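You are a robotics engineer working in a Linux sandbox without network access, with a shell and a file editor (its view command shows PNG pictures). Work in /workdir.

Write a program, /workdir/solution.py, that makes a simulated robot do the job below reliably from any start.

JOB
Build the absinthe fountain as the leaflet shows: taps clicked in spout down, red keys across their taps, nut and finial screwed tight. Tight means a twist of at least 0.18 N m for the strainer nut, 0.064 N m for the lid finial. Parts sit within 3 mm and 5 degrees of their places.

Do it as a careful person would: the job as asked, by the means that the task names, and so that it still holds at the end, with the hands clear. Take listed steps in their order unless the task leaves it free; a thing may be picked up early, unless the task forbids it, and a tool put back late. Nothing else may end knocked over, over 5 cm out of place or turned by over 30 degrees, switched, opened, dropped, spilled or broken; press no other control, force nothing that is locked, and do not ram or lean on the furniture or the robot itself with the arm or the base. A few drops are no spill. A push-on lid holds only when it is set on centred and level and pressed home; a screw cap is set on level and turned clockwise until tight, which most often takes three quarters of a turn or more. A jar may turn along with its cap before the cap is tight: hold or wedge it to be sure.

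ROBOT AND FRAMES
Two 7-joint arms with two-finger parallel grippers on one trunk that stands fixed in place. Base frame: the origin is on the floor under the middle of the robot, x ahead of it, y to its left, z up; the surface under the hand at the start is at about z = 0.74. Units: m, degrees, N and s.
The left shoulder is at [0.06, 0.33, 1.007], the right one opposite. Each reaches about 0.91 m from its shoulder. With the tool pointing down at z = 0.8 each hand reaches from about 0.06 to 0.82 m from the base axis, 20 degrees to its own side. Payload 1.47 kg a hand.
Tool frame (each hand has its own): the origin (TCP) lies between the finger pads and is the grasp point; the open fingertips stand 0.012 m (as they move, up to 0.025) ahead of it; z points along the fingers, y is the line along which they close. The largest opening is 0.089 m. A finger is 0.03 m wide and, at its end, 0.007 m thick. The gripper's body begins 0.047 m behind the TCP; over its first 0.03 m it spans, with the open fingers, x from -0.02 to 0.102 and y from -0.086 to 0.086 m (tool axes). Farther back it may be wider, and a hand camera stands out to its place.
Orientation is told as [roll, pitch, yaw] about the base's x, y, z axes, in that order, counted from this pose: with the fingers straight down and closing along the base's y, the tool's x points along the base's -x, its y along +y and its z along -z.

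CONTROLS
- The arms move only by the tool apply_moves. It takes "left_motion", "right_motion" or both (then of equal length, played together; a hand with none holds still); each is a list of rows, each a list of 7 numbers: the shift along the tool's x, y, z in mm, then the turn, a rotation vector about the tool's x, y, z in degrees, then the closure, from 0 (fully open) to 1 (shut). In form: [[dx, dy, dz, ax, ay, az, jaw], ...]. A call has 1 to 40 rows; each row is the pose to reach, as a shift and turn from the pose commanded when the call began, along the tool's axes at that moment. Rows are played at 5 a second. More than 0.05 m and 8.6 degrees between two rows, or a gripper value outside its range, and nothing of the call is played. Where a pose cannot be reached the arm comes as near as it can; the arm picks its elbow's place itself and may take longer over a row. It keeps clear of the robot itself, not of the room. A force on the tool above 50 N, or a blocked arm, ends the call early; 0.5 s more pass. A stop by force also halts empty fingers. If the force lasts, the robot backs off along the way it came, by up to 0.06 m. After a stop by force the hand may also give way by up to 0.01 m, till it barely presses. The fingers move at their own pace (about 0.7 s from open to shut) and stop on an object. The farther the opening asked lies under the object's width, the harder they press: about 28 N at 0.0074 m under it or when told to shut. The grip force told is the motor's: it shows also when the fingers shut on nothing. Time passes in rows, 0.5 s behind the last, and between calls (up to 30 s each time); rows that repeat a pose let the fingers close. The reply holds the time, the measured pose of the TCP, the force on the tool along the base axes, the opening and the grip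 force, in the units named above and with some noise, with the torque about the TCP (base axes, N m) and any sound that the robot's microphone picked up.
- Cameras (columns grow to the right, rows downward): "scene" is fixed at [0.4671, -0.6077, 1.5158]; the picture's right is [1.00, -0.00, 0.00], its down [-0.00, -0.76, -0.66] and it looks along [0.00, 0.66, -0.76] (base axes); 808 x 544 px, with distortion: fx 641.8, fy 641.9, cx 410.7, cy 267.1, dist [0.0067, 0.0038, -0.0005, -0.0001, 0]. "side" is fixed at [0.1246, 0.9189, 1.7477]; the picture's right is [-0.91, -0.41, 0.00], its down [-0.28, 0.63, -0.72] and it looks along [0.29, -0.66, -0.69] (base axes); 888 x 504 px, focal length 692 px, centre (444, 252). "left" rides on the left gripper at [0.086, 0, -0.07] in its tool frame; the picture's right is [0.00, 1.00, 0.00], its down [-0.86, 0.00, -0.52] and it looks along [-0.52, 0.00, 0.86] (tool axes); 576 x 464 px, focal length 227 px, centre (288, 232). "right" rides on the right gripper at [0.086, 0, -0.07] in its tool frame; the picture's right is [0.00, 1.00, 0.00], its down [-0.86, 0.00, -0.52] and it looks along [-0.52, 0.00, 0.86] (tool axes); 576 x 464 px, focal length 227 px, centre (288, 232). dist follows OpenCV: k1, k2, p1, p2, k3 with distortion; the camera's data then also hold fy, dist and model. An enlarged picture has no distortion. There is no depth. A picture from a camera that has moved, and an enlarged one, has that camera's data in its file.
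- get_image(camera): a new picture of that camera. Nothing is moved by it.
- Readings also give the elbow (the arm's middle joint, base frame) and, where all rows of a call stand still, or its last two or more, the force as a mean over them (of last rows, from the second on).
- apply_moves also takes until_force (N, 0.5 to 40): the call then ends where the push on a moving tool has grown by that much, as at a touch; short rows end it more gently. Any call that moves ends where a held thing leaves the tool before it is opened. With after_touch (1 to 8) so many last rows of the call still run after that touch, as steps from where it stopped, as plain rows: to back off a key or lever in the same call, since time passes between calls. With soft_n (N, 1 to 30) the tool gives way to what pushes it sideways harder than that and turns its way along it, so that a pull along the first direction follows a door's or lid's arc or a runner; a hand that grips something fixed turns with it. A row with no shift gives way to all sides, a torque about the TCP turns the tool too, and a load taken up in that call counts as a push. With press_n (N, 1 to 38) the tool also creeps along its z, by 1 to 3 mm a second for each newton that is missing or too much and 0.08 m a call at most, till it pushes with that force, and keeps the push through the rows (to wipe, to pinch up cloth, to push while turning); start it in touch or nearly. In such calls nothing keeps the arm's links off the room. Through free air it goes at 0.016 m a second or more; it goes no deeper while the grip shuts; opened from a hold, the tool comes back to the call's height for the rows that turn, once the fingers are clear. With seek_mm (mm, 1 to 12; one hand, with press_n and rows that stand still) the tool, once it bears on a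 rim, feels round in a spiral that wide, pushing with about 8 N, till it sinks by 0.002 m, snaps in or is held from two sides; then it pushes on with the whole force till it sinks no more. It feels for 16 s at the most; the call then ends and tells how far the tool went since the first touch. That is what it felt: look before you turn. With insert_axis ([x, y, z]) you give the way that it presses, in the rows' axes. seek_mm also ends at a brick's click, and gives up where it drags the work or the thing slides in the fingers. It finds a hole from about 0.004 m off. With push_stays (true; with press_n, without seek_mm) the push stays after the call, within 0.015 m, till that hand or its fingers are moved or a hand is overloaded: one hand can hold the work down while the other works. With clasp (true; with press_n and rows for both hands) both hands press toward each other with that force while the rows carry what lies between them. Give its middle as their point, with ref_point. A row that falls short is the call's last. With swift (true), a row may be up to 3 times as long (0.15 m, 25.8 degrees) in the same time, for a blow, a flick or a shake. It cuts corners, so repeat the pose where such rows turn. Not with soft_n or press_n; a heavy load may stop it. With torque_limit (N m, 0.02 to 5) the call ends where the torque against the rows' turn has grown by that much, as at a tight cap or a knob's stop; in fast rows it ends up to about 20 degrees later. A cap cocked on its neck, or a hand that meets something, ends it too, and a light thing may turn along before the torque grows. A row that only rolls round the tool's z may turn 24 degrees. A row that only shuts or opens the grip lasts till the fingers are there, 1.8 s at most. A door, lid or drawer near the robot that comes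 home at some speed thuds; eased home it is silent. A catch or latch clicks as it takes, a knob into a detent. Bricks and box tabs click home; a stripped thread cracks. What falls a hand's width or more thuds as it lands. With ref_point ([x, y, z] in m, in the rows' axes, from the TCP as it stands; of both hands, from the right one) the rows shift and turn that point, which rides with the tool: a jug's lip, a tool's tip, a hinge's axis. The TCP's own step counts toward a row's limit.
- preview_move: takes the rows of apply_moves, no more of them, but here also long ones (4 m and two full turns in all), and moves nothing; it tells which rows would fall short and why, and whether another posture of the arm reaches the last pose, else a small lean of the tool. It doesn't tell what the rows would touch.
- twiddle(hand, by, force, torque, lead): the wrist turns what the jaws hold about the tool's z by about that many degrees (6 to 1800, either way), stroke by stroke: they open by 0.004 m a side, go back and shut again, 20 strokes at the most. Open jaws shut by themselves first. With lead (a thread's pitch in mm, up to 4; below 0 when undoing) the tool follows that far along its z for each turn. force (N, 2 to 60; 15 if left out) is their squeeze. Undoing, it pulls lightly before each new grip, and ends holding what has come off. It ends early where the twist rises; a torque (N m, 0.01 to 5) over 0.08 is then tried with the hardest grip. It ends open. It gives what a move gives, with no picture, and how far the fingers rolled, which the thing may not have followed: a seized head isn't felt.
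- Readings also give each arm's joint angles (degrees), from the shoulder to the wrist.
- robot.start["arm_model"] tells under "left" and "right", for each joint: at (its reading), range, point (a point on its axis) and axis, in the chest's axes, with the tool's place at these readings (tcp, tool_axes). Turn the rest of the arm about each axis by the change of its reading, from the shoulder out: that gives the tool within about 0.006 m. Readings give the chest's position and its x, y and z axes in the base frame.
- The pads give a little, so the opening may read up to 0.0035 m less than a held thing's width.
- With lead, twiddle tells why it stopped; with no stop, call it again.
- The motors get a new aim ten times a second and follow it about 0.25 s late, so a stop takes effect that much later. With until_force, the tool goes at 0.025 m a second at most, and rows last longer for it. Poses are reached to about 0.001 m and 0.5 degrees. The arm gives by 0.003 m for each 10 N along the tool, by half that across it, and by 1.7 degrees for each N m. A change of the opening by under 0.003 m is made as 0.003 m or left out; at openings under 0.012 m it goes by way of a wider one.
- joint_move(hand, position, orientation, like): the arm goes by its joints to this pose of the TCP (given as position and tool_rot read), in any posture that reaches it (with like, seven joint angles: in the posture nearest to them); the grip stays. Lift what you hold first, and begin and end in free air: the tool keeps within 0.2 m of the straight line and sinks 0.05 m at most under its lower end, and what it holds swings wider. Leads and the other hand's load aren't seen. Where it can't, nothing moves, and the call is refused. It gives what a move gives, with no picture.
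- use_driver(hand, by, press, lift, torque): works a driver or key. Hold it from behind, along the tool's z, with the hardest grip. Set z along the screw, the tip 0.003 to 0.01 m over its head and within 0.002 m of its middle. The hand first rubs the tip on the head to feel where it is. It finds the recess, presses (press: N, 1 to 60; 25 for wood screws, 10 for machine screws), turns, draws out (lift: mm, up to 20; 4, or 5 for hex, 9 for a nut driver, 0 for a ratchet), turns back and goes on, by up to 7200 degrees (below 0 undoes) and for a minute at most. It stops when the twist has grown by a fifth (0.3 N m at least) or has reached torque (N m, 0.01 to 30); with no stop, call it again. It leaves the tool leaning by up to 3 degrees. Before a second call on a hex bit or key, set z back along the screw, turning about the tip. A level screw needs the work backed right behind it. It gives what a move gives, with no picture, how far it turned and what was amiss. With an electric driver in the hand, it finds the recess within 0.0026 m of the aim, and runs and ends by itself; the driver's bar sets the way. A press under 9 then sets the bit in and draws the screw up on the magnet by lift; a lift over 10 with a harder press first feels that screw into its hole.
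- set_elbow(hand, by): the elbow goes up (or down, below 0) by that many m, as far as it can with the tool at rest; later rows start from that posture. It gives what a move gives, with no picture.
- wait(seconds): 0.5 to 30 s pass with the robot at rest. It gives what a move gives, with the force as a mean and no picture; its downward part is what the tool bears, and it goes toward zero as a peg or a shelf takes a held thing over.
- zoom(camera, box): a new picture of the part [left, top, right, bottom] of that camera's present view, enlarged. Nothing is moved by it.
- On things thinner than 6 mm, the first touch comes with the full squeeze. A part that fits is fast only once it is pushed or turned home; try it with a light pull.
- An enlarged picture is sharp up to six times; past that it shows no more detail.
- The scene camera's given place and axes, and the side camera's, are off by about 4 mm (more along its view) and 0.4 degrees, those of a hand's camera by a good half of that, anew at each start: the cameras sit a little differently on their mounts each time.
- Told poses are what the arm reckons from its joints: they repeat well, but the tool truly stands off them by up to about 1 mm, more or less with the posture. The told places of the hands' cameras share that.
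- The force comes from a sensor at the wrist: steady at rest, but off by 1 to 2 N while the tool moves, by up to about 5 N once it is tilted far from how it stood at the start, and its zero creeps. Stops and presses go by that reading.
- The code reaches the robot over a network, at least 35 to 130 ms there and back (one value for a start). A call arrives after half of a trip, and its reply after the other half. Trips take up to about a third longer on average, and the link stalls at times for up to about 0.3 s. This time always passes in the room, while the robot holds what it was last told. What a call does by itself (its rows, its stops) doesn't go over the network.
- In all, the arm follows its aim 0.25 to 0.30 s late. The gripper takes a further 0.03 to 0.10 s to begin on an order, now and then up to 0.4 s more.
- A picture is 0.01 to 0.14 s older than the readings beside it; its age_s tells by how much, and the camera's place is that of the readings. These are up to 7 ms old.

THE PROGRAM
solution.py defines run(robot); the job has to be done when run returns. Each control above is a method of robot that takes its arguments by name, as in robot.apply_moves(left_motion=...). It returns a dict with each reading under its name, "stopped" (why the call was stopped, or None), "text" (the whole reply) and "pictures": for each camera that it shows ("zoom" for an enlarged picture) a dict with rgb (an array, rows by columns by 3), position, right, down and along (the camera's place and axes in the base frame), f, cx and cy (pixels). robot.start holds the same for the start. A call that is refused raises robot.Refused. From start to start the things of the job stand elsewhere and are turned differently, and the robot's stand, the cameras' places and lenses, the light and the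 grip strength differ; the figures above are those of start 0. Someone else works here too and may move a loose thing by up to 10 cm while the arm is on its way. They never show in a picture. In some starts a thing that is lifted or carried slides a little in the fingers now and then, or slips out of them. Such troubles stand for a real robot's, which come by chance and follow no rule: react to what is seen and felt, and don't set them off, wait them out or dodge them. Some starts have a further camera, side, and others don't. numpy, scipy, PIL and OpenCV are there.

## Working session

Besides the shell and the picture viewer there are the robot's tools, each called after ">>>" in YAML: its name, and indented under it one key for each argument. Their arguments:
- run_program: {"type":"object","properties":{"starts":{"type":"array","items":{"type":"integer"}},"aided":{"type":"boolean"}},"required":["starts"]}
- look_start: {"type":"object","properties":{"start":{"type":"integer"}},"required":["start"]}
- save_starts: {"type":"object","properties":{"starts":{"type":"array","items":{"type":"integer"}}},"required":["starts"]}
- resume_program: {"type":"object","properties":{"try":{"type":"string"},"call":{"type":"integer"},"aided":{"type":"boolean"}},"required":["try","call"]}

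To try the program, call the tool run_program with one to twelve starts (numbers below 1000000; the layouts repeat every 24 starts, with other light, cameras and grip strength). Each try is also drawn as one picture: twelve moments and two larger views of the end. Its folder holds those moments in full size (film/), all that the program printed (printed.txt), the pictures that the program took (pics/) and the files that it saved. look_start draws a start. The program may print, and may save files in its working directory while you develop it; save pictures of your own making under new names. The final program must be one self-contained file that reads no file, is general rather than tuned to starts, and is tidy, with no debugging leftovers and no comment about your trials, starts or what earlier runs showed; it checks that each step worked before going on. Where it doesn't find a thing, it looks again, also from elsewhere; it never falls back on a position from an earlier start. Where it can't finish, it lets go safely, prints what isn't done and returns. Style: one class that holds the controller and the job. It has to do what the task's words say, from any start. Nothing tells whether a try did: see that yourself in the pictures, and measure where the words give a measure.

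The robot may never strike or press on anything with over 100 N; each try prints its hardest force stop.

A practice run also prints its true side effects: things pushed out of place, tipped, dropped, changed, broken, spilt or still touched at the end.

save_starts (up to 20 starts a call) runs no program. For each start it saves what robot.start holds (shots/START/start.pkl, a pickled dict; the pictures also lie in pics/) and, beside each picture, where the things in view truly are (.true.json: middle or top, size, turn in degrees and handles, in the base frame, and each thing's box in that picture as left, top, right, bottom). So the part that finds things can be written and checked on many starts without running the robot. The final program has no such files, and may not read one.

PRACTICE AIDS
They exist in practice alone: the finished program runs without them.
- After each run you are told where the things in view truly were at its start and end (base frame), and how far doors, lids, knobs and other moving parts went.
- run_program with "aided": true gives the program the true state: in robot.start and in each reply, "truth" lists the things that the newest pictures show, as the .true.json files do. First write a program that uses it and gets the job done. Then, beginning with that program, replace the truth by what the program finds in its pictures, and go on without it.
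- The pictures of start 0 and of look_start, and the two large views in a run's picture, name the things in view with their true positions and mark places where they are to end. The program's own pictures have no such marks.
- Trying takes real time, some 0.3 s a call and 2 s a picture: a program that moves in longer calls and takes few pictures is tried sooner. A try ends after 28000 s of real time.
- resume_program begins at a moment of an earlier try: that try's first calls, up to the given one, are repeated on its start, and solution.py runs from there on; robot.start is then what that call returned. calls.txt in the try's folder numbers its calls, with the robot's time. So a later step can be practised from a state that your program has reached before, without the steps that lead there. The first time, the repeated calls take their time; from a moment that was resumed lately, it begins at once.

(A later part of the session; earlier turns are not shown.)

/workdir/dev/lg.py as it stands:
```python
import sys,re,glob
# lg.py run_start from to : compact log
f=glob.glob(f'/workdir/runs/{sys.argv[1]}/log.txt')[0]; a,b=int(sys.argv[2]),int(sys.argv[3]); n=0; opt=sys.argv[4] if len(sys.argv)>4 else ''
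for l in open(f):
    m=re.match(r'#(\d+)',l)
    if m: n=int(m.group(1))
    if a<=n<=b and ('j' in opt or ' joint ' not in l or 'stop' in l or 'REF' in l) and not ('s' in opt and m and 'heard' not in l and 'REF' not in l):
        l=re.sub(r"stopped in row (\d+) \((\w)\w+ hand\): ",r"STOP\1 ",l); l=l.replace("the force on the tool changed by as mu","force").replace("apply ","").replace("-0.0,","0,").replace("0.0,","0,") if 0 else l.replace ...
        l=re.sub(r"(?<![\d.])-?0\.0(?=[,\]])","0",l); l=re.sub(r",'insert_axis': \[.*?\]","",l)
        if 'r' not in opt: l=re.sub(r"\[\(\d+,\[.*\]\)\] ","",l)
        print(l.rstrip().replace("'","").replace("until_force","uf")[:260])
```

```bash
cd /workdir && grep -n "^==\|^X" runs/057_start36/log.txt | grep -n -i "finial" | grep -v "^.*X " | cut -c1-200; grep -n "twist" runs/057_start36/log.txt | tail -32 | cut -c1-160
```

```text
81:1117:== step finial at call 1155 clock 2150.1 real 2804 cpu 678
82:1123:== take finial at [0.785 0.088 0.753] w=33.5 left lean 25 cost 2.4 -> left lean 11 cost 1.4 STOPOVER
83:1153:== take finial at [ 0.58  -0.14   0.754] w=23 right lean 20 cost 1.7 -> right lean 80 cost 1.9 
87:1185:== step finial at call 1224 clock 2288.2 real 2959 cpu 709
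92:1231:== #1262 2350s the finial is tight at 0.16 N m
94:1241:== #1272 2363s the finial sits: 2.8 mm, 0.0 degrees
960:   twist 0.010 from 30
965:   twist -0.101 from 150
970:   twist -0.008 from 165
975:   twist -0.015 from 285
980:   twist 0.014 from 405
985:   twist -0.011 from 525
990:   twist 0.028 from 645
995:   twist 0.024 from 765
1000:   twist -0.010 from 885
1005:   twist -0.020 from 1005
1010:   twist -0.021 from 1125
1015:   twist -0.027 from 1245
1020:   twist -0.017 from 1365
1025:   twist -0.018 from 1485
1030:   twist -0.019 from 1605
1035:   twist 0.023 from 1725
1040:   twist -0.026 from 1845
1045:   twist 0.020 from 1965
1050:   twist -0.045 from 2085
1055:   twist 0.303 from 2100
1219:   twist 0.039 from 0
1221:   twist -0.033 from 2
1223:   twist -0.074 from 10
1228:   twist 0.038 from 18
1230:   twist 0.102 from 19
```

```bash
cd /workdir && python3 dev/lg.py 057_start36 1205 1275 | cut -c1-250; sed -n 125,158p src/c_parts.py
```

```text
#1205 2261.9 {uf: 4} r p=[654.3,31.6,1066.9] r=[0.7,-79.9,31.2] F=[0.5,2.7,0.9] M=[-0.19,0.19,-0.32] w=22.7
#1210 2269.1  l p=[674.9,124.5,1063.2] r=[63.8,15.0,177.7] F=[-0.4,0.1,-0.5] M=[-0.11,-0.01,0.03] w=88.4
   m1216_98_finial q=0.79/1093 d=[1.4,1.6,1.7] r=[0,0,-0.2] q=0.78/190 d=[0.9,0.6,0.3] r=[-0.3,-0.5,-0.1]
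#1217 2277.0  r p=[655.3,32.2,1067.3] r=[3.0,-79.7,28.9] F=[0.6,2.9,0.9] M=[-0.18,0.2,-0.34] w=22.7
X #1217 pre-feed hub -88.0 [0.67, 0.042] keys [1, -1, 0, 0] | foot -88 sleeve -164 bowl 123 nut 137 lid 74 finial -126
#1218 2279.6 {uf: 4} r p=[655.2,32.3,1054.6] r=[2.6,-80.1,29.3] F=[0.9,2.7,1.7] M=[-0.15,0.16,-0.31] w=22.7 STOP10 force
X #1218 feed hub -88.0 [0.67, 0.042] keys [1, -1, 0, 0] | foot -88 sleeve -164 bowl 123 nut 137 lid 74 finial -126
#1221 2284.1 {press_n: 4} r p=[655.0,32.1,1054.9] r=[3.4,-79.9,28.6] F=[0.7,2.5,4.0] M=[-0.14,0.17,-0.31] w=22.7
#1222 2284.8 {press_n: 4} r p=[655.0,32.1,1054.9] r=[3.4,-79.9,28.5] F=[0.8,2.7,4.0] M=[-0.14,0.17,-0.33] w=22.7
X #1222 start_thread hub -88.0 [0.67, 0.042] keys [1, -1, 0, 0] | foot -88 sleeve -164 bowl 123 nut 137 lid 74 finial -126
#1223 2286.1  r p=[655.1,32.2,1053.9] r=[3.4,-79.9,28.6] F=[0.5,2.9,1.4] M=[-0.19,0.2,-0.35] w=37.2
#1224 2288.2  r p=[604.6,1.2,1063.6] r=[3.3,-79.9,28.6] F=[0.6,2.9,1.5] M=[-0.19,0.22,-0.33] w=37.2
== step finial at call 1224 clock 2288.2 real 2959 cpu 709
== turning right lean 50 arc 70..-20 cost 7.3
#1229 2298.8  r p=[359.8,-480.3,1120.3] r=[0,10.1,159.9] F=[-0.1,1.4,1.5] M=[-0.2,0.03,-0.05] w=50.4
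   m1237_99_foot q=0.87/432 d=[-0.2,0.3,-1.3] r=[0,0,0.4] q=0.78/191 d=[0.1,0.7,-3.4] r=[-0.1,0.4,1.3]
   inspect finial [ 0.1 -0.   3. ] [0.2 0.2 0.9]
X #1237 pre-hold_down hub -88.0 [0.67, 0.042] keys [1, -1, 0, 0] | foot -88 sleeve -164 bowl 123 nut 137 lid 74 finial -126
#1238 2314.6  l p=[663.2,102.7,1130.0] r=[27.8,-22.6,-127.5] F=[-0.1,0.4,-0.1] M=[-0.09,0.01,-0.02] w=50.4
#1243 2321.7  l p=[613.8,143.3,1068.4] r=[60.1,-0.1,-150.0] F=[-0.1,0.7,-0.6] M=[-0.15,-0.03,-0.05] w=0.0
#1244 2324.9 {uf: 5} l p=[640.2,98.4,1037.5] r=[60.1,-0.2,-150.0] F=[0.1,0.5,-0.7] M=[-0.17,-0.03,-0.07] w=0.0
#1245 2327.5 {uf: 3} l p=[639.8,99.3,1025.6] r=[60.2,-0.2,-150.0] F=[-0.4,0.9,0.1] M=[-0.17,-0.03,-0.05] w=0.0 STOP10 forcec
#1246 2329.1 {press_n: 8,push_stays: True} l p=[640.3,98.9,1025.4] r=[60.7,0.1,-149.9] F=[-0.8,1.9,8.3] M=[-0.29,-0.09,-0.05] w=0.0
X #1246 hold_down hub -88.0 [0.67, 0.042] keys [1, -1, 0, 0] | foot -88 sleeve -164 bowl 123 nut 137 lid 74 finial -126
#1247 2330.7  r p=[625.5,14.7,1094.7] r=[0,50.1,-148.5] F=[0.6,2.3,1.2] M=[-0.3,0.17,-0.21] w=50.4
#1248 2332.1  r p=[625.2,14.6,1094.1] r=[0,50.1,-148.4] F=[0.7,2.0,1.3] M=[-0.27,0.19,-0.17] w=37.2
#1249 2334.6 {uf: 6} r p=[656.1,33.3,1063.7] r=[0,50.1,-148.4] F=[0.6,2.3,1.1] M=[-0.3,0.18,-0.21] w=37.2
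#1250 2336.0 {uf: 6} r p=[661.4,37.1,1058.7] r=[0,50.1,-148.4] F=[0.5,2.2,1.5] M=[-0.3,0.21,-0.2] w=37.2
#1251 2337.4  r p=[661.7,36.0,1059.0] r=[0,50.2,-148.6] F=[2.1,0.2,1.3] M=[-0.27,0.16,-0.25] w=22.7
X #1251 pre-turn_tight hub -88.0 [0.67, 0.042] keys [1, -1, 0, 0] | foot -88 sleeve -164 bowl 123 nut 137 lid 74 finial -126
#1252 2338.6  r p=[661.1,37.3,1059.2] r=[0,50.2,-148.6] F=[0.5,2.3,1.1] M=[-0.29,0.17,-0.22] w=37.2
#1253 2340.3 {swift: True} r p=[674.2,31.2,1059.1] r=[0.3,49.8,-78.2] F=[-0.6,1.6,0.8] M=[-0.27,-0.07,-0.05] w=37.2
#1254 2341.5  r p=[674.0,31.3,1058.7] r=[0.2,49.8,-78.2] F=[-0.6,1.8,0.6] M=[-0.25,-0.04,-0.03] w=22.7
#1255 2342.3 {torque_limit: 0.0768} r p=[673.2,30.6,1058.7] r=[0.1,50.0,-80.4] F=[-0.9,0.4,0.9] M=[-0.3,0.11,0.05] w=22.7 STOP2 the torque grew by the amount asked; th
   twist 0.039 from 0
#1256 2343.1 {swift: True} r p=[672.9,31.8,1058.7] r=[0,50.0,-88.2] F=[0.5,1.3,0.9] M=[-0.17,0.01,-0.04] w=22.7
   twist -0.033 from 2
#1257 2343.8 {swift: True} r p=[671.5,31.6,1058.5] r=[0,50.1,-96.0] F=[0.6,1.6,0.8] M=[-0.28,-0.01,-0.08] w=22.7
   twist -0.074 from 10
#1258 2345.2  r p=[671.2,31.6,1058.7] r=[0.1,50.1,-95.9] F=[-0.2,2.1,0.7] M=[-0.29,0,-0.06] w=36.8
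#1259 2346.2 {swift: True} r p=[675.2,32.0,1058.3] r=[0.1,49.8,-77.7] F=[-0.6,1.9,0.8] M=[-0.3,-0.07,-0.03] w=36.8
#1260 2347.6  r p=[674.8,32.1,1058.3] r=[0.1,49.8,-77.7] F=[-0.3,1.8,0.8] M=[-0.31,-0.09,-0.03] w=22.7
#1261 2348.4 {torque_limit: 0.0768} r p=[674.7,32.0,1058.3] r=[-0.1,49.8,-78.7] F=[-0.4,0.8,0.7] M=[-0.21,-0.01,0.04] w=22.4 STOP2 the torque grew by the amount asked; th
   twist 0.038 from 18
#1262 2349.9 {swift: True} r p=[672.1,31.6,1058.1] r=[0,49.8,-86.4] F=[-3.3,1.4,0.8] M=[-0.29,-0.06,0.14] w=22.4
   twist 0.102 from 19
== #1262 2350s the finial is tight at 0.16 N m
X #1262 turn_tight hub -89.0 [0.67, 0.042] keys [1, 0, 0, 0] | foot -88 sleeve -165 bowl 122 nut 137 lid 66 finial -150
#1263 2351.9  r p=[673.3,31.1,1058.0] r=[0.1,49.8,-86.7] F=[-0.5,1.7,1.1] M=[-0.3,-0.05,-0.06] w=37.2
#1264 2354.1  r p=[675.4,-15.0,1097.3] r=[0.2,49.9,-86.6] F=[-0.3,1.8,0.8] M=[-0.27,-0.03,-0.04] w=37.2
#1265 2355.0  l p=[641.2,100.8,1024.2] r=[60.7,0.2,-149.6] F=[-0.3,3.8,8.4] M=[-0.25,-0.13,0.02] w=0.0
#1266 2357.2  l p=[613.6,143.3,1048.3] r=[60.1,-0.1,-150.0] F=[-0.4,0.9,-0.4] M=[-0.14,-0.04,-0.04] w=0.0
#1270 2362.2  l p=[627.2,112.3,1099.0] r=[58.2,-14.4,-129.8] F=[0.1,1.3,-0.7] M=[-0.19,-0.04,-0.13] w=88.8
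   m1272_00_foot q=0.80/427 d=[-2.3,0.3,-0.4] r=[0,0,-0.8] q=0.87/182 d=[-3.0,0.7,-0.1] r=[0,-0.3,0.4]
   inspect finial [-0.   0.1  2.8] [ 0.  -0.   2.1]
== #1272 2363s the finial sits: 2.8 mm, 0.0 degrees
X #1272 approve hub -89.0 [0.67, 0.042] keys [1, 0, 0, 0] | foot -88 sleeve -164 bowl 122 nut 138 lid 69 finial -147
    "nut": ("foot", [shift(z=183)], 16, 75),
    "lid": ("bowl", [shift(z=79)], 12, 25),
    "finial": ("lid", [shift(z=39)], 17, 25),
}
# How far a spout stands from the stem (mm), and how far the hub can turn on the stem's square (degrees).
SPOUT_REACH, HUB_PLAY = 100, 11
# For the screwed parts: the pitch (mm), the turns down to the seat, the twist that counts as tight (N m), how far past
# the seat the stroke that gets there may go on unchecked, and how far each further pull goes (degrees).
THREADS = {"nut": Record(pitch=1.1, turns=6, tight=0.18, rush=42, pull=15),
           "finial": Record(pitch=1.0, turns=3, tight=0.064, rush=0, pull=8)}


def seats_for(kind, built):
    """The free seats that the built things offer to a kind."""
    name, mates, hover, rise = LEAFLET[kind]
    seats = [Record(parent=parent, mate=mate, hover=hover, rise=rise, outward=-mate[:3, 0] if kind == "tap" else Z)
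             for parent in built if parent.kind == name for mate in mates]
    return [seat for seat in seats
            if all(np.linalg.norm((thing.pose - place_of(seat))[:3, 3]) > 0.02 for thing in built if thing.kind == kind)]


def outward(seat):
    return seat.parent.pose[:3, :3] @ seat.outward


def place_of(seat, out=0.0):
    """The pose of a thing that is so many mm out from its seat."""
    return pose(outward(seat) * out * MM) @ seat.parent.pose @ seat.mate


def leads(seat):
    """Moves from a seat to places along the way to it."""
    out = outward(seat) * seat.hover * MM
    return [pose(out * t) for t in np.linspace(0, 1, int(seat.hover / 45) + 2)[1:]] + [pose(out + Z * seat.rise * MM)]
```

```bash
cd /workdir && cat src/i_seating.py
```

```text
    # ------------------------------------------------------------ seating

    def seat_pose(self, plan, out=0.0):
        """The tool pose that has the held thing so many mm out from its seat."""
        return place_of(plan.seat, out) @ SYMMETRY[plan.thing.kind][plan.put.index] @ np.linalg.inv(self.held[plan.put.hand].offset)

    def short(self, plan):
        """How many mm the held thing is short of its seat."""
        return (self.tool(plan.put.hand) - self.seat_pose(plan))[:3, 3] @ outward(plan.seat) / MM

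    def meeting(self, thing, parent):
        """The points of a thing and of its parent that lie near each other, and the parent's solids there."""
        own, theirs = skin_of(thing), skin_of(parent)
        gaps = cKDTree(own).query(theirs)[0]
        theirs = theirs[gaps < gaps.min() + 45 * MM]
        gaps = cKDTree(theirs).query(own)[0]
        near = distance(solids_of(parent), theirs).min(1) < 3 * MM
        return own[gaps < gaps.min() + 30 * MM], theirs, SHAPES[parent.kind][near]

    def line_up(self, plan):
        """Brings the held thing before its seat and corrects it by what the cameras see.

        The bowl and the nut go by the hub, for the stud hardly shows through the glass.
        """
        hand, seat, thing = plan.put.hand, plan.seat, plan.thing
        hold, above = self.held[hand], self.aim[hand]
        parent = self.all("hub")[0] if thing.kind in ("bowl", "nut") else seat.parent
        if self.move(hand, self.seat_pose(plan, seat.hover + 2), step=4 * MM, until_force=4):
            self.move(hand, above)
        for _ in range(3):
            own, theirs, solids = self.meeting(thing, parent)
            views = self.look_round(plan.put, [(thing, own), (parent, theirs)], np.vstack([skin_of(thing), theirs]), 2)
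            self.read_hold(hand, views, parent, solids)
            if self.shaky(hand):
                raise Setback(f"the {thing.kind} has slid in the fingers")
            goal = self.seat_pose(plan, seat.hover)
            d, r = difference(thing.pose, goal @ hold.offset)
            self.move(hand, goal, step=4 * MM, swing=3)
            if np.linalg.norm(d) < 6 * MM and np.linalg.norm(r) < 5:
                return
        raise Setback(f"the {thing.kind} can't be lined up")

    def feed(self, plan, force, slack=3.5, out=-3.0):
        """Moves the held thing in till it meets this force. If that is over slack mm short of its seat, tries a little to each side."""
        hand, hold = plan.put.hand, self.held[plan.put.hand]
        across = np.linalg.svd(outward(plan.seat)[None])[2][1:]
        rings = np.vstack([np.zeros(3), circle(0.9 * MM, 0, MM), circle(1.8 * MM, 0, 1.1 * MM), np.zeros(3)])
        least, steps = np.inf, []
        while True:
            self.move(hand, self.seat_pose(plan, out), step=2 * MM, until_force=force)
            short = self.short(plan)
            if short <= slack:
                return
            if short < least - 2.5:
                least, steps = short, list(np.diff(rings[:, :2], axis=0) @ across)
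            if not steps:
                raise Setback(f"the {plan.thing.kind} stops {short:.0f} mm short of its seat")
            back = self.seat_pose(plan, short + 2.5)
            hold.offset = pose(-steps.pop(0) @ back[:3, :3]) @ hold.offset
            self.play({hand: [back, self.seat_pose(plan, short + 2.5)]})

    def draw_back(self, plan):
        """Draws the held thing back from its seat with no more than a light pull. Tells whether it came."""
        hand, seat = plan.put.hand, plan.seat
        for _ in range(2):
            left = seat.hover - self.short(plan)
            if left < 2 or not self.move(hand, pose(outward(seat) * left * MM) @ self.aim[hand], step=1.5 * MM, until_force=4):
                self.move(hand, pose(Z * seat.rise * MM) @ self.seat_pose(plan, seat.hover), step=5 * MM)
                return True
        return False

    def click_in(self, plan):
        """Pushes a tap into its socket till it snaps, while the other hand holds the stem against the push."""
        hand, backing, out = plan.put.hand, plan.backing, outward(plan.seat)
        other, snaps = backing.hand, self.snaps
        self.feed(plan, 3, 8, 5)
        self.approach(backing)
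        stud = skin_of(self.foot)
        body = make_body(SHAPES["foot"], self.foot.pose, (2, 2, 0.6), 0)
        self.measure([self.picture(other, stud[stud[:, 2] > TABLE + 0.16])], [self.foot], [body])
        self.close_on(other, pose(body.pose[:3, 3], backing.place[:3, :3]) @ backing.grip.tool, backing.grip)
        start, zero = self.tool(hand), {h: self.force(h) for h in HANDS}
        for _ in range(40):
            push, brace = (self.force(h) - zero[h] for h in (hand, other))
            if self.snaps > snaps or push @ out > 44:
                break
            step = np.interp(push @ out, (25, 35), (1.5, 0.7)) * MM * out
            drift = (start - self.tool(hand))[:3, 3]
            steps = {hand: 0.7 * (drift - out * (drift @ out)) - step, other: 0.2 * MM * (0.86 * push + brace) + 0.7 * step * (push @ out > 2)}
            if self.play({h: [pose(steps[h]) @ self.aim[h]] * 2 for h in HANDS}):
                break
        self.relax(*HANDS)
        self.release(other)
        if self.snaps == snaps:
            raise Setback("the tap doesn't click")

    def press(self, hand, rows, force, **options):
        """Plays rows while the hand pushes straight down."""
        self.play({hand: rows}, press_n=force, insert_axis=(-self.aim[hand][2, :3]).tolist(), **options)

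    def start_thread(self, plan):
        """Sets a screwed part on its stud and gives it a first turn under a light push, so that the thread takes."""
        hand, thing = plan.put.hand, plan.thing
        self.feed(plan, 4, 13)
        self.park(OTHER[hand])
        centre = thing.pose[:3, 3]
        swing = arc(hand, self.joints(hand), centre, gripper(self.opening(hand)), self.world(hand))
        thing.turned = min(-swing.last, 30)
        self.press(hand, [self.aim[hand]] * 5, 4)
        self.press(hand, swung(self.aim[hand], centre, 0, -thing.turned, 7), 4)
        self.held[hand].offset = np.linalg.inv(self.tool(hand)) @ pose(thing.pose[:3, 3], place_of(plan.seat)[:3, :3])
        plan.put.index = 0
        if plan.seat.parent is self.foot and self.draw_back(plan):
            raise Setback(f"the {thing.kind}'s thread doesn't take")

    @contextmanager
    def fitting(self, plan):
        """Lets go of a thing once it is fitted. After a setback it takes the thing off again, unless it sits fast."""
        thing, hand = plan.thing, plan.put.hand
        thing.built = False
        try:
            yield
        except Setback as setback:
            self.release(OTHER[hand])
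            if not self.held[hand] or self.draw_back(plan):
                raise
            self.report(setback)
        thing.seat, thing.index, thing.built = plan.seat, plan.put.index, True
        self.release(hand)

    def approve(self, thing, stance=None, strict=True):
        """Checks by eye whether a thing sits in its place, and if so counts it as done."""
        gap, askew = self.inspect(thing, stance)
        thing.done = max(gap, askew) < (3 if strict and not self.doubt else 4)
        if thing.done:
            thing.pose = place_of(thing.seat) @ SYMMETRY[thing.kind][thing.index]
        self.report(f"the {thing.kind} {'sits' if thing.done else 'is off its seat'}: {gap:.1f} mm, {askew:.1f} degrees")
        return thing.done

    def bring_home(self, plan):
        """Takes the held thing the last of the way."""
        if plan.thing.kind == "tap":
            self.click_in(plan)
        elif plan.thing.kind in THREADS:
            self.start_thread(plan)
        else:
            self.feed(plan, 6)

    def put_on(self, kind):
        """Brings a part of this kind from the table to its seat."""
        plan = self.fetch(kind)
        self.travel(plan.put.hand, plan.put.joints[-1])
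        with self.fitting(plan):
            self.line_up(plan)
            self.bring_home(plan)
        if kind not in THREADS:
            self.approve(plan.thing, None if kind == "key" else plan.put)

    def set_right(self, thing):
        """Grips a part that is off its seat and moves it there, or a good part of the way."""
        thing.pose, thing.index = thing.pose @ np.linalg.inv(SYMMETRY[thing.kind][thing.index]), 0
        out = max((thing.pose - place_of(thing.seat))[:3, 3] @ outward(thing.seat) / MM, 0)
        way = between(thing.pose, place_of(thing.seat, out), 1, 30)
        lead = way[0] @ np.linalg.inv(thing.pose)
        for awkward in (False, True):
            put = easiest(self.options(thing.kind, grips(thing.kind, [thing.pose], self.supports(), awkward), thing.pose, [lead], thing).values())
            if put:
                break
        plan = put and self.with_backing(Record(thing=thing, seat=thing.seat, put=put, cost=0))
        if not plan:
            raise OutOfReach(f"no hand can get at the {thing.kind}")
        self.approach(put)
        self.grasp(put.hand, thing, put.grip, SYMMETRY[thing.kind][put.index])
        with self.fitting(plan):
            self.move(put.hand, self.seat_pose(plan, out) if len(way) == 1 else lead @ self.aim[put.hand], step=2 * MM, swing=2, until_force=8)
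            if len(way) == 1:
                self.bring_home(plan)

    def reseat(self, thing):
        """Looks at a part that may be off its seat, and sets it right while it is."""
        for attempt in range(5):
            if self.approve(thing, strict=attempt < 2):
                return
            self.make_way()
            self.set_right(thing)
        raise Setback(f"the {thing.kind} won't sit")
```

```bash
cd /workdir && for d in runs/05[2467]_start*; do echo "$d: $(grep -A400 '== step finial' $d/log.txt | grep 'twist' | awk '{printf "%s@%s ", $2, $4}') | $(grep '== take finial' $d/log.txt | tail -1 | sed 's/.*->//') | $(grep 'inspect finial' $d/log.txt | sed 's/inspect finial//' | tr -s ' ' | tr '\n' ' ')"; done
```

```text
runs/052_start0: -0.026@0 -0.052@120 -0.042@240 -0.006@360 -0.052@480 -0.033@600 -0.015@720 -0.034@840 -0.114@960 0.167@1071  |  right lean 80 cost 2.2  |  [-0.1 -0.2 3.3] [-0.3 -0.4 1.3]  [ 0.1 -0.2 0.2] [-0.1 -0.2 0.5] 
runs/052_start2: 0.111@0 -0.011@90 0.161@101 -0.004@191 -0.072@202 0.025@218 0.166@229 0.003@319 0.225@330 0.054@420 0.011@431 0.053@433 0.169@444 0.018@534 0.140@545 -0.019@635 0.185@646 -0.020@736 -0.029@747 0.044@749 0.171@760 0.040@850 0.189@861 0.040@951 -0.024@962 0.069@965 0.055@976 0.104@987 0.079@1074 0.242@1085  |  left lean 80 cost 1.9  |  [ 0.2 -0.2 3.2] [-0.2 -0.3 -0.6]  [ 0. -0.1 0.2] [ 0. -0.8 0.3] 
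runs/052_start3: -0.044@0 -0.001@120 -0.028@240 -0.031@360 0.000@480 -0.030@600 -0.027@720 -0.031@840 -0.071@960 0.060@1069 0.136@1080  |  right lean 80 cost 2.2  |  [0. 0.2 3.4] [-0.1 -0.2 -0.4]  [-0.2 0.1 0.3] [-0. -0.2 -0.1] 
runs/052_start5: 0.016@0 0.025@120 0.004@240 0.021@360 0.006@480 0.035@600 -0.001@720 0.008@840 -0.085@960 0.063@1069 0.234@1080  |  left lean 80 cost 1.9  |  [-0. -0. 3.2] [ 0. -0.3 0.7]  [-0.1 -0. 0.4] [-0.1 -0.2 -0.4] 
runs/054_start1: -0.031@0 -0.003@120 -0.023@240 0.005@360 -0.015@480 -0.015@600 -0.056@720 -0.056@840 -0.099@960 0.131@1073  |  right lean 80 cost 2.4  |  [ 0.1 -0. 3.3] [-0. -0.3 1.2]  [-0. -0.1 0.4] [-0.2 0.1 2.7] 
runs/054_start4:  |  | 
runs/054_start6: 0.005@0 0.016@90 0.007@98 0.027@188 0.019@278 -0.015@368 0.057@458 0.024@548 0.069@638 0.039@728 0.044@818 0.067@908 -0.056@998 0.265@1079  |  right lean 80 cost 1.9  |  [-0.1 0.1 2.8] [-0.4 -0.2 -1.3]  [ 0.2 0.4 -0. ] [-0.2 -0.3 -3.7] 
runs/054_start7: -0.018@0 -0.045@120 -0.042@240 -0.041@360 -0.022@480 -0.023@600 -0.030@720 -0.022@840 -0.121@960 0.075@1071 0.082@1079 0.255@1087  |  right lean 80 cost 2.1  |  [0.1 0.1 3.2] [-0.2 -0.4 -0.1]  [-0. 0.1 0.3] [-0.1 -0.3 -0. ] 
runs/056_start10: -0.007@0 -0.024@120 -0.036@240 -0.034@360 -0.011@480 -0.011@600 -0.023@720 -0.018@840 -0.121@960 0.120@1076 0.278@1084  |  left lean 50 cost 1.7  |  [-0.2 0.1 3.1] [ 0.4 -0.1 -0.6]  [-0.1 -0.2 0.3] [ 0.1 -0.1 0.3] 
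runs/056_start11: 0.019@0 -0.016@90 0.011@127 0.056@135 0.002@225 0.028@233 0.044@323 0.036@413 0.055@503 0.029@593 -0.012@601 0.088@617 0.026@625 -0.035@633 0.016@635 -0.003@643 0.053@658 -0.166@666 0.076@666 0.215@674  |  right lean 80 cost 2.0  |  [-0. 0.1 3.1] [-0.2 -0.2 1.2]  [-0.1 -0. 1.1] [-0.2 -0.3 1.1] 
runs/056_start12: -0.052@0 -0.076@80 -0.075@160 -0.051@240 -0.072@320 -0.072@400 -0.065@480 -0.070@560 -0.064@640 -0.042@720 -0.056@800 -0.079@880 0.048@960 0.066@981 -0.039@989 -0.026@1069 0.163@1070 0.229@1078  |  right lean 80 cost 1.9  |  [-0. -0.2 3.3] [-0.2 -0.4 0.6]  [ 0.2 -0.2 0.2] [-0.2 -0.7 1.7] 
runs/056_start9: -0.090@0 -0.068@120 -0.078@240 -0.062@360 -0.081@480 -0.088@600 -0.089@720 -0.058@840 -0.007@960 0.080@1080  |  left lean 80 cost 2.0  |  [ 0.1 -0. 3. ] [ 0.1 -0.1 -0.1]  [ 0.1 -0.1 0.2] [-0. -0.1 -0.2] 
runs/057_start13: 0.004@0 0.015@120 -0.007@240 -0.006@360 -0.007@480 -0.021@600 0.000@720 -0.017@840 -0.069@960 0.097@1069 0.230@1077  |  right lean 80 cost 2.1  |  [0.2 0.1 3.7] [ 0. -0.1 1.8]  [-0.2 0.1 0.8] [0. 0.1 3.1] 
runs/057_start28: 0.012@0 0.045@120 0.020@240 -0.005@360 0.007@480 -0.001@600 0.007@720 0.028@840 -0.068@960 0.087@1070 0.213@1078  |  right lean 80 cost 1.9  |  [0.1 0.1 3.2] [-0.2 -0.2 -0.4]  [-0.1 0.1 0.4] [-0.1 -0.4 -1.3] 
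runs/057_start30: -0.114@0 -0.195@90 -0.107@98 -0.039@188 -0.126@278 -0.093@286 -0.110@376 -0.084@466 -0.100@556 -0.105@646 -0.099@736 -0.049@826 -0.162@916 -0.044@924 -0.154@1014 -0.141@1022 -0.097@1023 -0.286@1031 -0.121@1032 -0.551@1040 -0.018@1084 -0.056@1092 0.120@1100  |  right lean 80 cost 2.0  |  [0.1 0. 2.8] [-0.1 -0.4 -1.1]  [0.3 0.3 0.2] [-0.2 -0.6 -2.6] 
runs/057_start31: 0.057@0 0.071@120 0.068@240 0.047@360 0.045@480 0.060@600 0.069@720 0.046@840 -0.017@960 0.145@1063 0.140@1071 0.193@1079  |  right lean 80 cost 2.0  |  [0. 0.1 3.4] [-0. -0.3 -0.1]  [-0.1 0.1 0.3] [ 0.1 -0.3 -2.2] 
runs/057_start36: 0.039@0 -0.033@2 -0.074@10 0.038@18 0.102@19  |  right lean 80 cost 1.9  |  [ 0.1 -0. 3. ] [0.2 0.2 0.9]  [-0. 0.1 2.8] [ 0. -0. 2.1] 
```

```bash
cd /workdir && for d in runs/05[2467]_start*; do echo "$d: $(grep 'inspect nut' $d/log.txt | sed 's/inspect nut//' | tr -s ' ' | tr '\n' ' ') $(grep 'nut is tight' $d/log.txt | cut -d' ' -f4-)"; done; sed -n 1,124p src/c_parts.py
```

```text
runs/052_start0:  [-1.2 -0.1 7. ] [0.1 0.7 0.2]  [-1.5 -0.6 -0.3] [-0. 0.6 0. ]  the nut is tight at 0.42 N m
runs/052_start2:  [0.1 0.6 6.5] [-0.1 0.4 -0.7]  [-0.2 0.4 -1.9] [ 0.4 0.2 -1.7]  the nut is tight at 0.27 N m
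runs/052_start3:  [-0.1 0.3 6.6] [-0.7 0.1 0.2]  [-0.2 0.3 -1.3] [0.1 0.3 0.1]  the nut is tight at 0.29 N m
runs/052_start5:  [-0. 0.2 7.1] [-0. 0.6 -0.4]  [-0.2 0.1 -0.9] [-0.3 0.1 -0.4]  the nut is tight at 0.27 N m
runs/054_start1:  [0.2 0.2 7.1] [ 0.5 0.4 -0.7]  [ 0.1 -0.2 -0.8] [-0.4 0.2 -1. ]  the nut is tight at 0.33 N m
runs/054_start4:  
runs/054_start6:  [-0.1 0.1 6.2] [ 0.1 -0.2 0.1]  [-0.2 0.1 -0.9] [-0.3 0.3 0.1]  the nut is tight at 0.30 N m
runs/054_start7:  [0.1 0.1 6.9] [-0.3 0.5 1. ]  [-0.8 -0.4 -1.5] [-0.5 0.4 2.1]  the nut is tight at 0.32 N m
runs/056_start10:  [ 0.5 -0. 6.5] [-0.5 0.5 -0.7]  [ 0.3 -0.1 -0.3] [ 0.1 0.8 -0.1]  the nut is tight at 0.29 N m
runs/056_start11:  [ 0.2 -0. 6.1] [-0. -0.2 -0.2]  [ 0.1 -0.2 -1.2] [0.1 0.2 0.7]  the nut is tight at 0.27 N m
runs/056_start12:  [-0.1 0.3 7.3] [0.3 0.8 0.5]  [-0.1 0.8 -0.1] [0.6 0.5 1.1]  the nut is tight at 0.31 N m
runs/056_start9:  [-0.7 0.1 4.6] [ 0.5 0.5 -1.2]  [-0.3 0.1 -0.3] [ 0.6 0.6 -0.7]  the nut is tight at 0.34 N m
runs/057_start13:  [-0.3 -0.4 6.1] [-0.1 1.3 -0.6]  [-0.1 -0.5 -1.3] [ 0.3 1.4 -0.2]  the nut is tight at 0.28 N m
runs/057_start28:  [-0.2 0. 5.1] [-0.3 0.2 0.2]  [-0.2 0.3 -2.4] [-0.3 0.5 0.7]  the nut is tight at 0.36 N m
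runs/057_start30:  [-0.3 -0.4 6.4] [ 0. 0.2 -0.3]  [-0.2 -0.4 -0.9] [-0.3 0.3 0.5]  the nut is tight at 0.26 N m
runs/057_start31:  [-0.5 -0.2 6.3] [ 0.2 -0. -0.1]  [-0.2 -0.1 -0.4] [ 0.2 0.6 -0.1]  the nut is tight at 0.40 N m
runs/057_start36:  [-0.2 0.1 6.7] [-0.1 0.6 0. ]  [-0. 0. -1.] [ 0.4 -0.4 -0.2]  the nut is tight at 0.31 N m


# ---------------------------------------------------------------- the things on the table (mm, upright, origin at the bottom)

def elbow_pipe():
    """The tap's spout: out of the valve, round a bend and down."""
    knots = np.array([(-9, 0), (-18, 0), (-22.2, -0.8), (-25.7, -3.2), (-28, -6.7), (-28.9, -10.8), (-30.1, -18.9)], float)
    pieces = join(*[moved(shift(a[0], 0, a[1]) @ turn(1, heading((b - a)[::-1])), rod("steel", 3, 0, np.linalg.norm(b - a)))
                    for a, b in zip(knots, knots[1:])])
    pieces["joins"] = 0
    pieces["joins"][-1, 1] = SHARP
    return pieces


SHAPES = {
    "foot": join(lathe("steel", (66.5, 0), (67, 6), (39.5, 21), (19, 34), (19, 40)), rod("steel", 9, 40, 139),
                 box("steel", (-6, 6), (-6, 6), (139, 158)), rod("steel", 3.7, 158, 192.3)),
    "sleeve": join(rod("green", 15.8, 0, 100), *[ring(r, z) for r in (9.5, 10.7) for z in (0, 100)]),
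    "hub": join(box("brass", (-26.7, 26.7), (-26.7, 26.7), (0.3, 25.7)), rod("brass", 22, 25.7, 29.8), ring(5, 29.8),
                box("", (-6.6, 6.6), (-6.6, 6.6), (0.1, 0.1)),
                *[moved(turn(2, a), box("", (26.9, 26.9), (-5.6, 5.6), (8.4, 17.6))) for a in (0, 90, 180, 270)]),
    "tap": join(rod("steel", 9.5, -9, 11), ring(5.7, 11), rod("steel", 4.3, -18.7, -9), elbow_pipe(),
                moved(turn(1, 90), join(rod("steel", 4.5, 8, 39), rod("steel", 9, 39, 43))),
                box("steel", (43, 56), (-4.7, 4.7), (-4, 4))),
    "key": join(lathe("brass", (2.8, 0), (3.9, 2.5), (3.9, 15)), rod("brass", 7.4, 15, 18),
                box("red", (-11.3, 11.3), (-2.8, 2.8), (18, 31.6))),
    "seal": join(rod("black", 21, 0, 8), ring(4.7, 8), ring(4.7, 0)),
    "bowl": join(lathe("glass", (27.3, 0), (40.2, 9), (48, 17.2), (51.3, 25), (52, 31), (52, 85)), ring(49, 85)),
    "nut": join(rod("brass", 11, 0, 52), rod("brass", 12.8, 52, 68), ring(4.9, 0)),
    "lid": join(lathe("steel", (48, 0), (48, 6), (54, 6), (54, 9), (40, 18), (24, 23.2), (11, 26), (11, 39)),
                rod("steel", 2.7, 39, 50.5)),
    "finial": join(lathe("brass", (11.5, 0), (11.5, 18), (9.7, 23), (6.5, 28), (3.8, 31), (0.7, 33)), ring(4.3, 0)),
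    "tap holder": box("black", (-30, 30), (-105, 105), (0, 16)),
    "key holder": box("black", (-20, 20), (-105, 105), (0, 16)),
}

# A key's wing is rounded: a box with these corners, and a rim of this width all round.
WING_CORE, WING_RIM = np.array(list(product((-9.7, 9.7), (-0.6, 0.6), (19.9, 30.1)))) * MM, 2.4 * MM

SKINS = {kind: surface(solids, (2 if kind in ("tap", "key") else 3) * MM) for kind, solids in SHAPES.items()}

# How each kind may stand or lie, the usual way first: its turn from upright, and its height (mm) where it sits in a holder.
UPRIGHT = np.eye(4)
RESTS = {
    "foot": [(UPRIGHT, 0)],
    "bowl": [(UPRIGHT, 0)],
    "lid": [(UPRIGHT, 0)],
    "sleeve": [(UPRIGHT, 0), (turn(1, 90), 0)],
    "hub": [(UPRIGHT, 0), (turn(1, 90), 0)],
    "nut": [(turn(1, 88), 0), (UPRIGHT, 0), (turn(1, 180), 0)],
    "key": [(UPRIGHT, 0), (UPRIGHT, 6), (turn(0, 104), 0)],
    "finial": [(turn(1, 100), 0), (UPRIGHT, 0)],
    "tap holder": [(UPRIGHT, 0)],
    "key holder": [(UPRIGHT, 0)],
    "seal": [(UPRIGHT, 0)],
    "tap": [(turn(0, 90), 0), (turn(0, -90), 0)],
}
COUNT = {"tap": 4, "key": 4}
TAP_SLOTS = shift(-17.5, np.array([-78, -26, 26, 78]), 25)

# The moves that leave a kind looking and fitting the same.
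ROUND = turn(2, np.arange(0, 360, 15))
SYMMETRY = {
    "sleeve": np.concatenate([ROUND, shift(z=100) @ turn(0, 180) @ ROUND]),
    "seal": np.concatenate([ROUND, shift(z=8) @ turn(0, 180) @ ROUND]),
    "hub": ROUND[::6], "key": ROUND[::12], "tap": ROUND[:1],
    "foot": ROUND, "bowl": ROUND, "nut": ROUND, "lid": ROUND, "finial": ROUND,
}

# Where the pads may close on each kind: a frame whose y is the closing line, the width there,
# and how far past that point the fingertips should reach (mm).
PINCHES = {
    "foot": [(shift(z=184), 7.4, 12), (shift(z=62), 18, 15)],
    "sleeve": [(shift(z=82), 31.6, 17)],
    "hub": [(shift(z=14), 54, 12)],
    "tap": [(shift(-25, 0, -3) @ turn(2, a), 6, 9) for a in (0, 180)]
    + [(shift(10, 0, -3.85) @ turn(0, 90) @ turn(2, a), 29.7, 8) for a in (0, 180)],
    "key": [(shift(z=26), 5.6, 6), (shift(z=25) @ turn(2, 90), 22.6, 8)],
    "seal": [(shift(z=6.5), 42, 5)],
    "bowl": [(shift(0, 49.3, 76) @ turn(2, a), 5.5, 15) for a in (0, 180)],
    "nut": [(shift(z=60), 25.6, 12), (shift(z=20), 22, 10)],
    "lid": [(shift(z=33), 22, 6)],
    "finial": [(shift(z=11), 23, 9)],
}
# Less sure pinches, for a thing that can't be reached otherwise.
AWKWARD_PINCHES = {
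    "hub": [(shift(z=14) @ turn(2, 45), 75, 12)],
    "key": [(shift(z=z) @ turn(2, sense * a), width, 8) for z, a, width in ((19, 22, 14.8), (25, 60, 22.4)) for sense in (-1, 1)],
    "nut": [(shift(z=34) @ turn(0, a), 68, 10) for a in (-90, 90)],
    "finial": [(shift(z=16.5) @ turn(1, -10) @ turn(0, a), 33.5, 9) for a in (-90, 90)],
}


def resting(kind, rest):
    """The pose of a kind that rests with its middle over the origin."""
    turned, height = rest
    points = apply(turned, SKINS[kind])
    low, high = points.min(0), points.max(0)
    return pose((-(low[0] + high[0]) / 2, -(low[1] + high[1]) / 2, height * MM - low[2])) @ turned


def make_thing(kind, at):
    """A thing is built once it is on the fountain, and done once it has been seen to sit there as it should."""
    return Record(kind=kind, pose=at, built=False, done=False, score=0.0, rivals=[], turned=0.0)


def solids_of(*things):
    return join(NOTHING, *[moved(thing.pose, SHAPES[thing.kind]) for thing in things])


def skin_of(*things):
    return np.vstack([np.zeros((0, 3))] + [apply(thing.pose, SKINS[thing.kind]) for thing in things])


# ---------------------------------------------------------------- the leaflet

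# The parts in their order: what each sits on and where, how far out it is lined up, and from how much higher it comes (mm).
LEAFLET = {
    "sleeve": ("foot", [shift(z=40)], 159, 25),
    "hub": ("foot", [shift(z=140)], 59, 25),
    "tap": ("hub", turn(2, [0, 90, 180, 270]) @ shift(70.5, 0, 13) @ turn(2, 180), 18, 35),
    "key": ("tap", [shift(z=-4) @ turn(2, 90)], 20, 25),
    "seal": ("foot", [shift(z=170)], 29, 25),
    "bowl": ("foot", [shift(z=178)], 21, 25),
```

```bash
cd /workdir && for d in runs/05[2467]_start*; do echo "$d: $(grep '== turning' $d/log.txt | tail -1) $(grep '   survey' $d/log.txt | tail -1 | grep -o 'foot([^)]*)')"; done; n=$(grep -n '== turning' runs/056_start11/log.txt | tail -1 | cut -d: -f1); sed -n "$n,\$p" runs/056_start11/log.txt | grep -o '^#[0-9]*' | head -1
```

```text
runs/052_start0: == turning left lean 10 arc 60..-60 cost 6.0 foot(621,42,0;0.56)
runs/052_start2: == turning left lean 50 arc 20..-70 cost 7.4 foot(672,-60,0;0.55)
runs/052_start3: == turning right lean 10 arc 50..-70 cost 6.2 foot(621,-11,0;0.61)
runs/052_start5: == turning right lean 10 arc 40..-80 cost 5.9 foot(622,-61,0;0.63)
runs/054_start1: == turning right lean 10 arc 60..-60 cost 5.9 foot(622,-61,0;0.58)
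runs/054_start4:  foot(620,93,0;0.57)
runs/054_start6: == turning left lean 40 arc 30..-60 cost 7.3 foot(690,-65,0;0.62)
runs/054_start7: == turning left lean 10 arc 70..-50 cost 6.3 foot(671,93,0;0.61)
runs/056_start10: == turning right lean 10 arc 40..-80 cost 6.1 foot(621,-10,0;0.62)
runs/056_start11: == turning right lean 50 arc 60..-30 cost 7.5 foot(687,89,0;0.62)
runs/056_start12: == turning left lean 30 arc 10..-70 cost 7.7 foot(672,41,0;0.55)
runs/056_start9: == turning right lean 10 arc 60..-60 cost 6.1 foot(619,-10,0;0.58)
runs/057_start13: == turning right lean 10 arc 50..-70 cost 6.0 foot(632,-59,0;0.53)
runs/057_start28: == turning left lean 10 arc 70..-50 cost 5.9 foot(620,92,0;0.61)
runs/057_start30: == turning left lean 40 arc 30..-60 cost 7.3 foot(687,-63,0;0.58)
runs/057_start31: == turning left lean 10 arc 70..-50 cost 6.3 foot(669,86,0;0.61)
runs/057_start36: == turning right lean 50 arc 70..-20 cost 7.3 foot(666,43,0;0.56)
#1353
```

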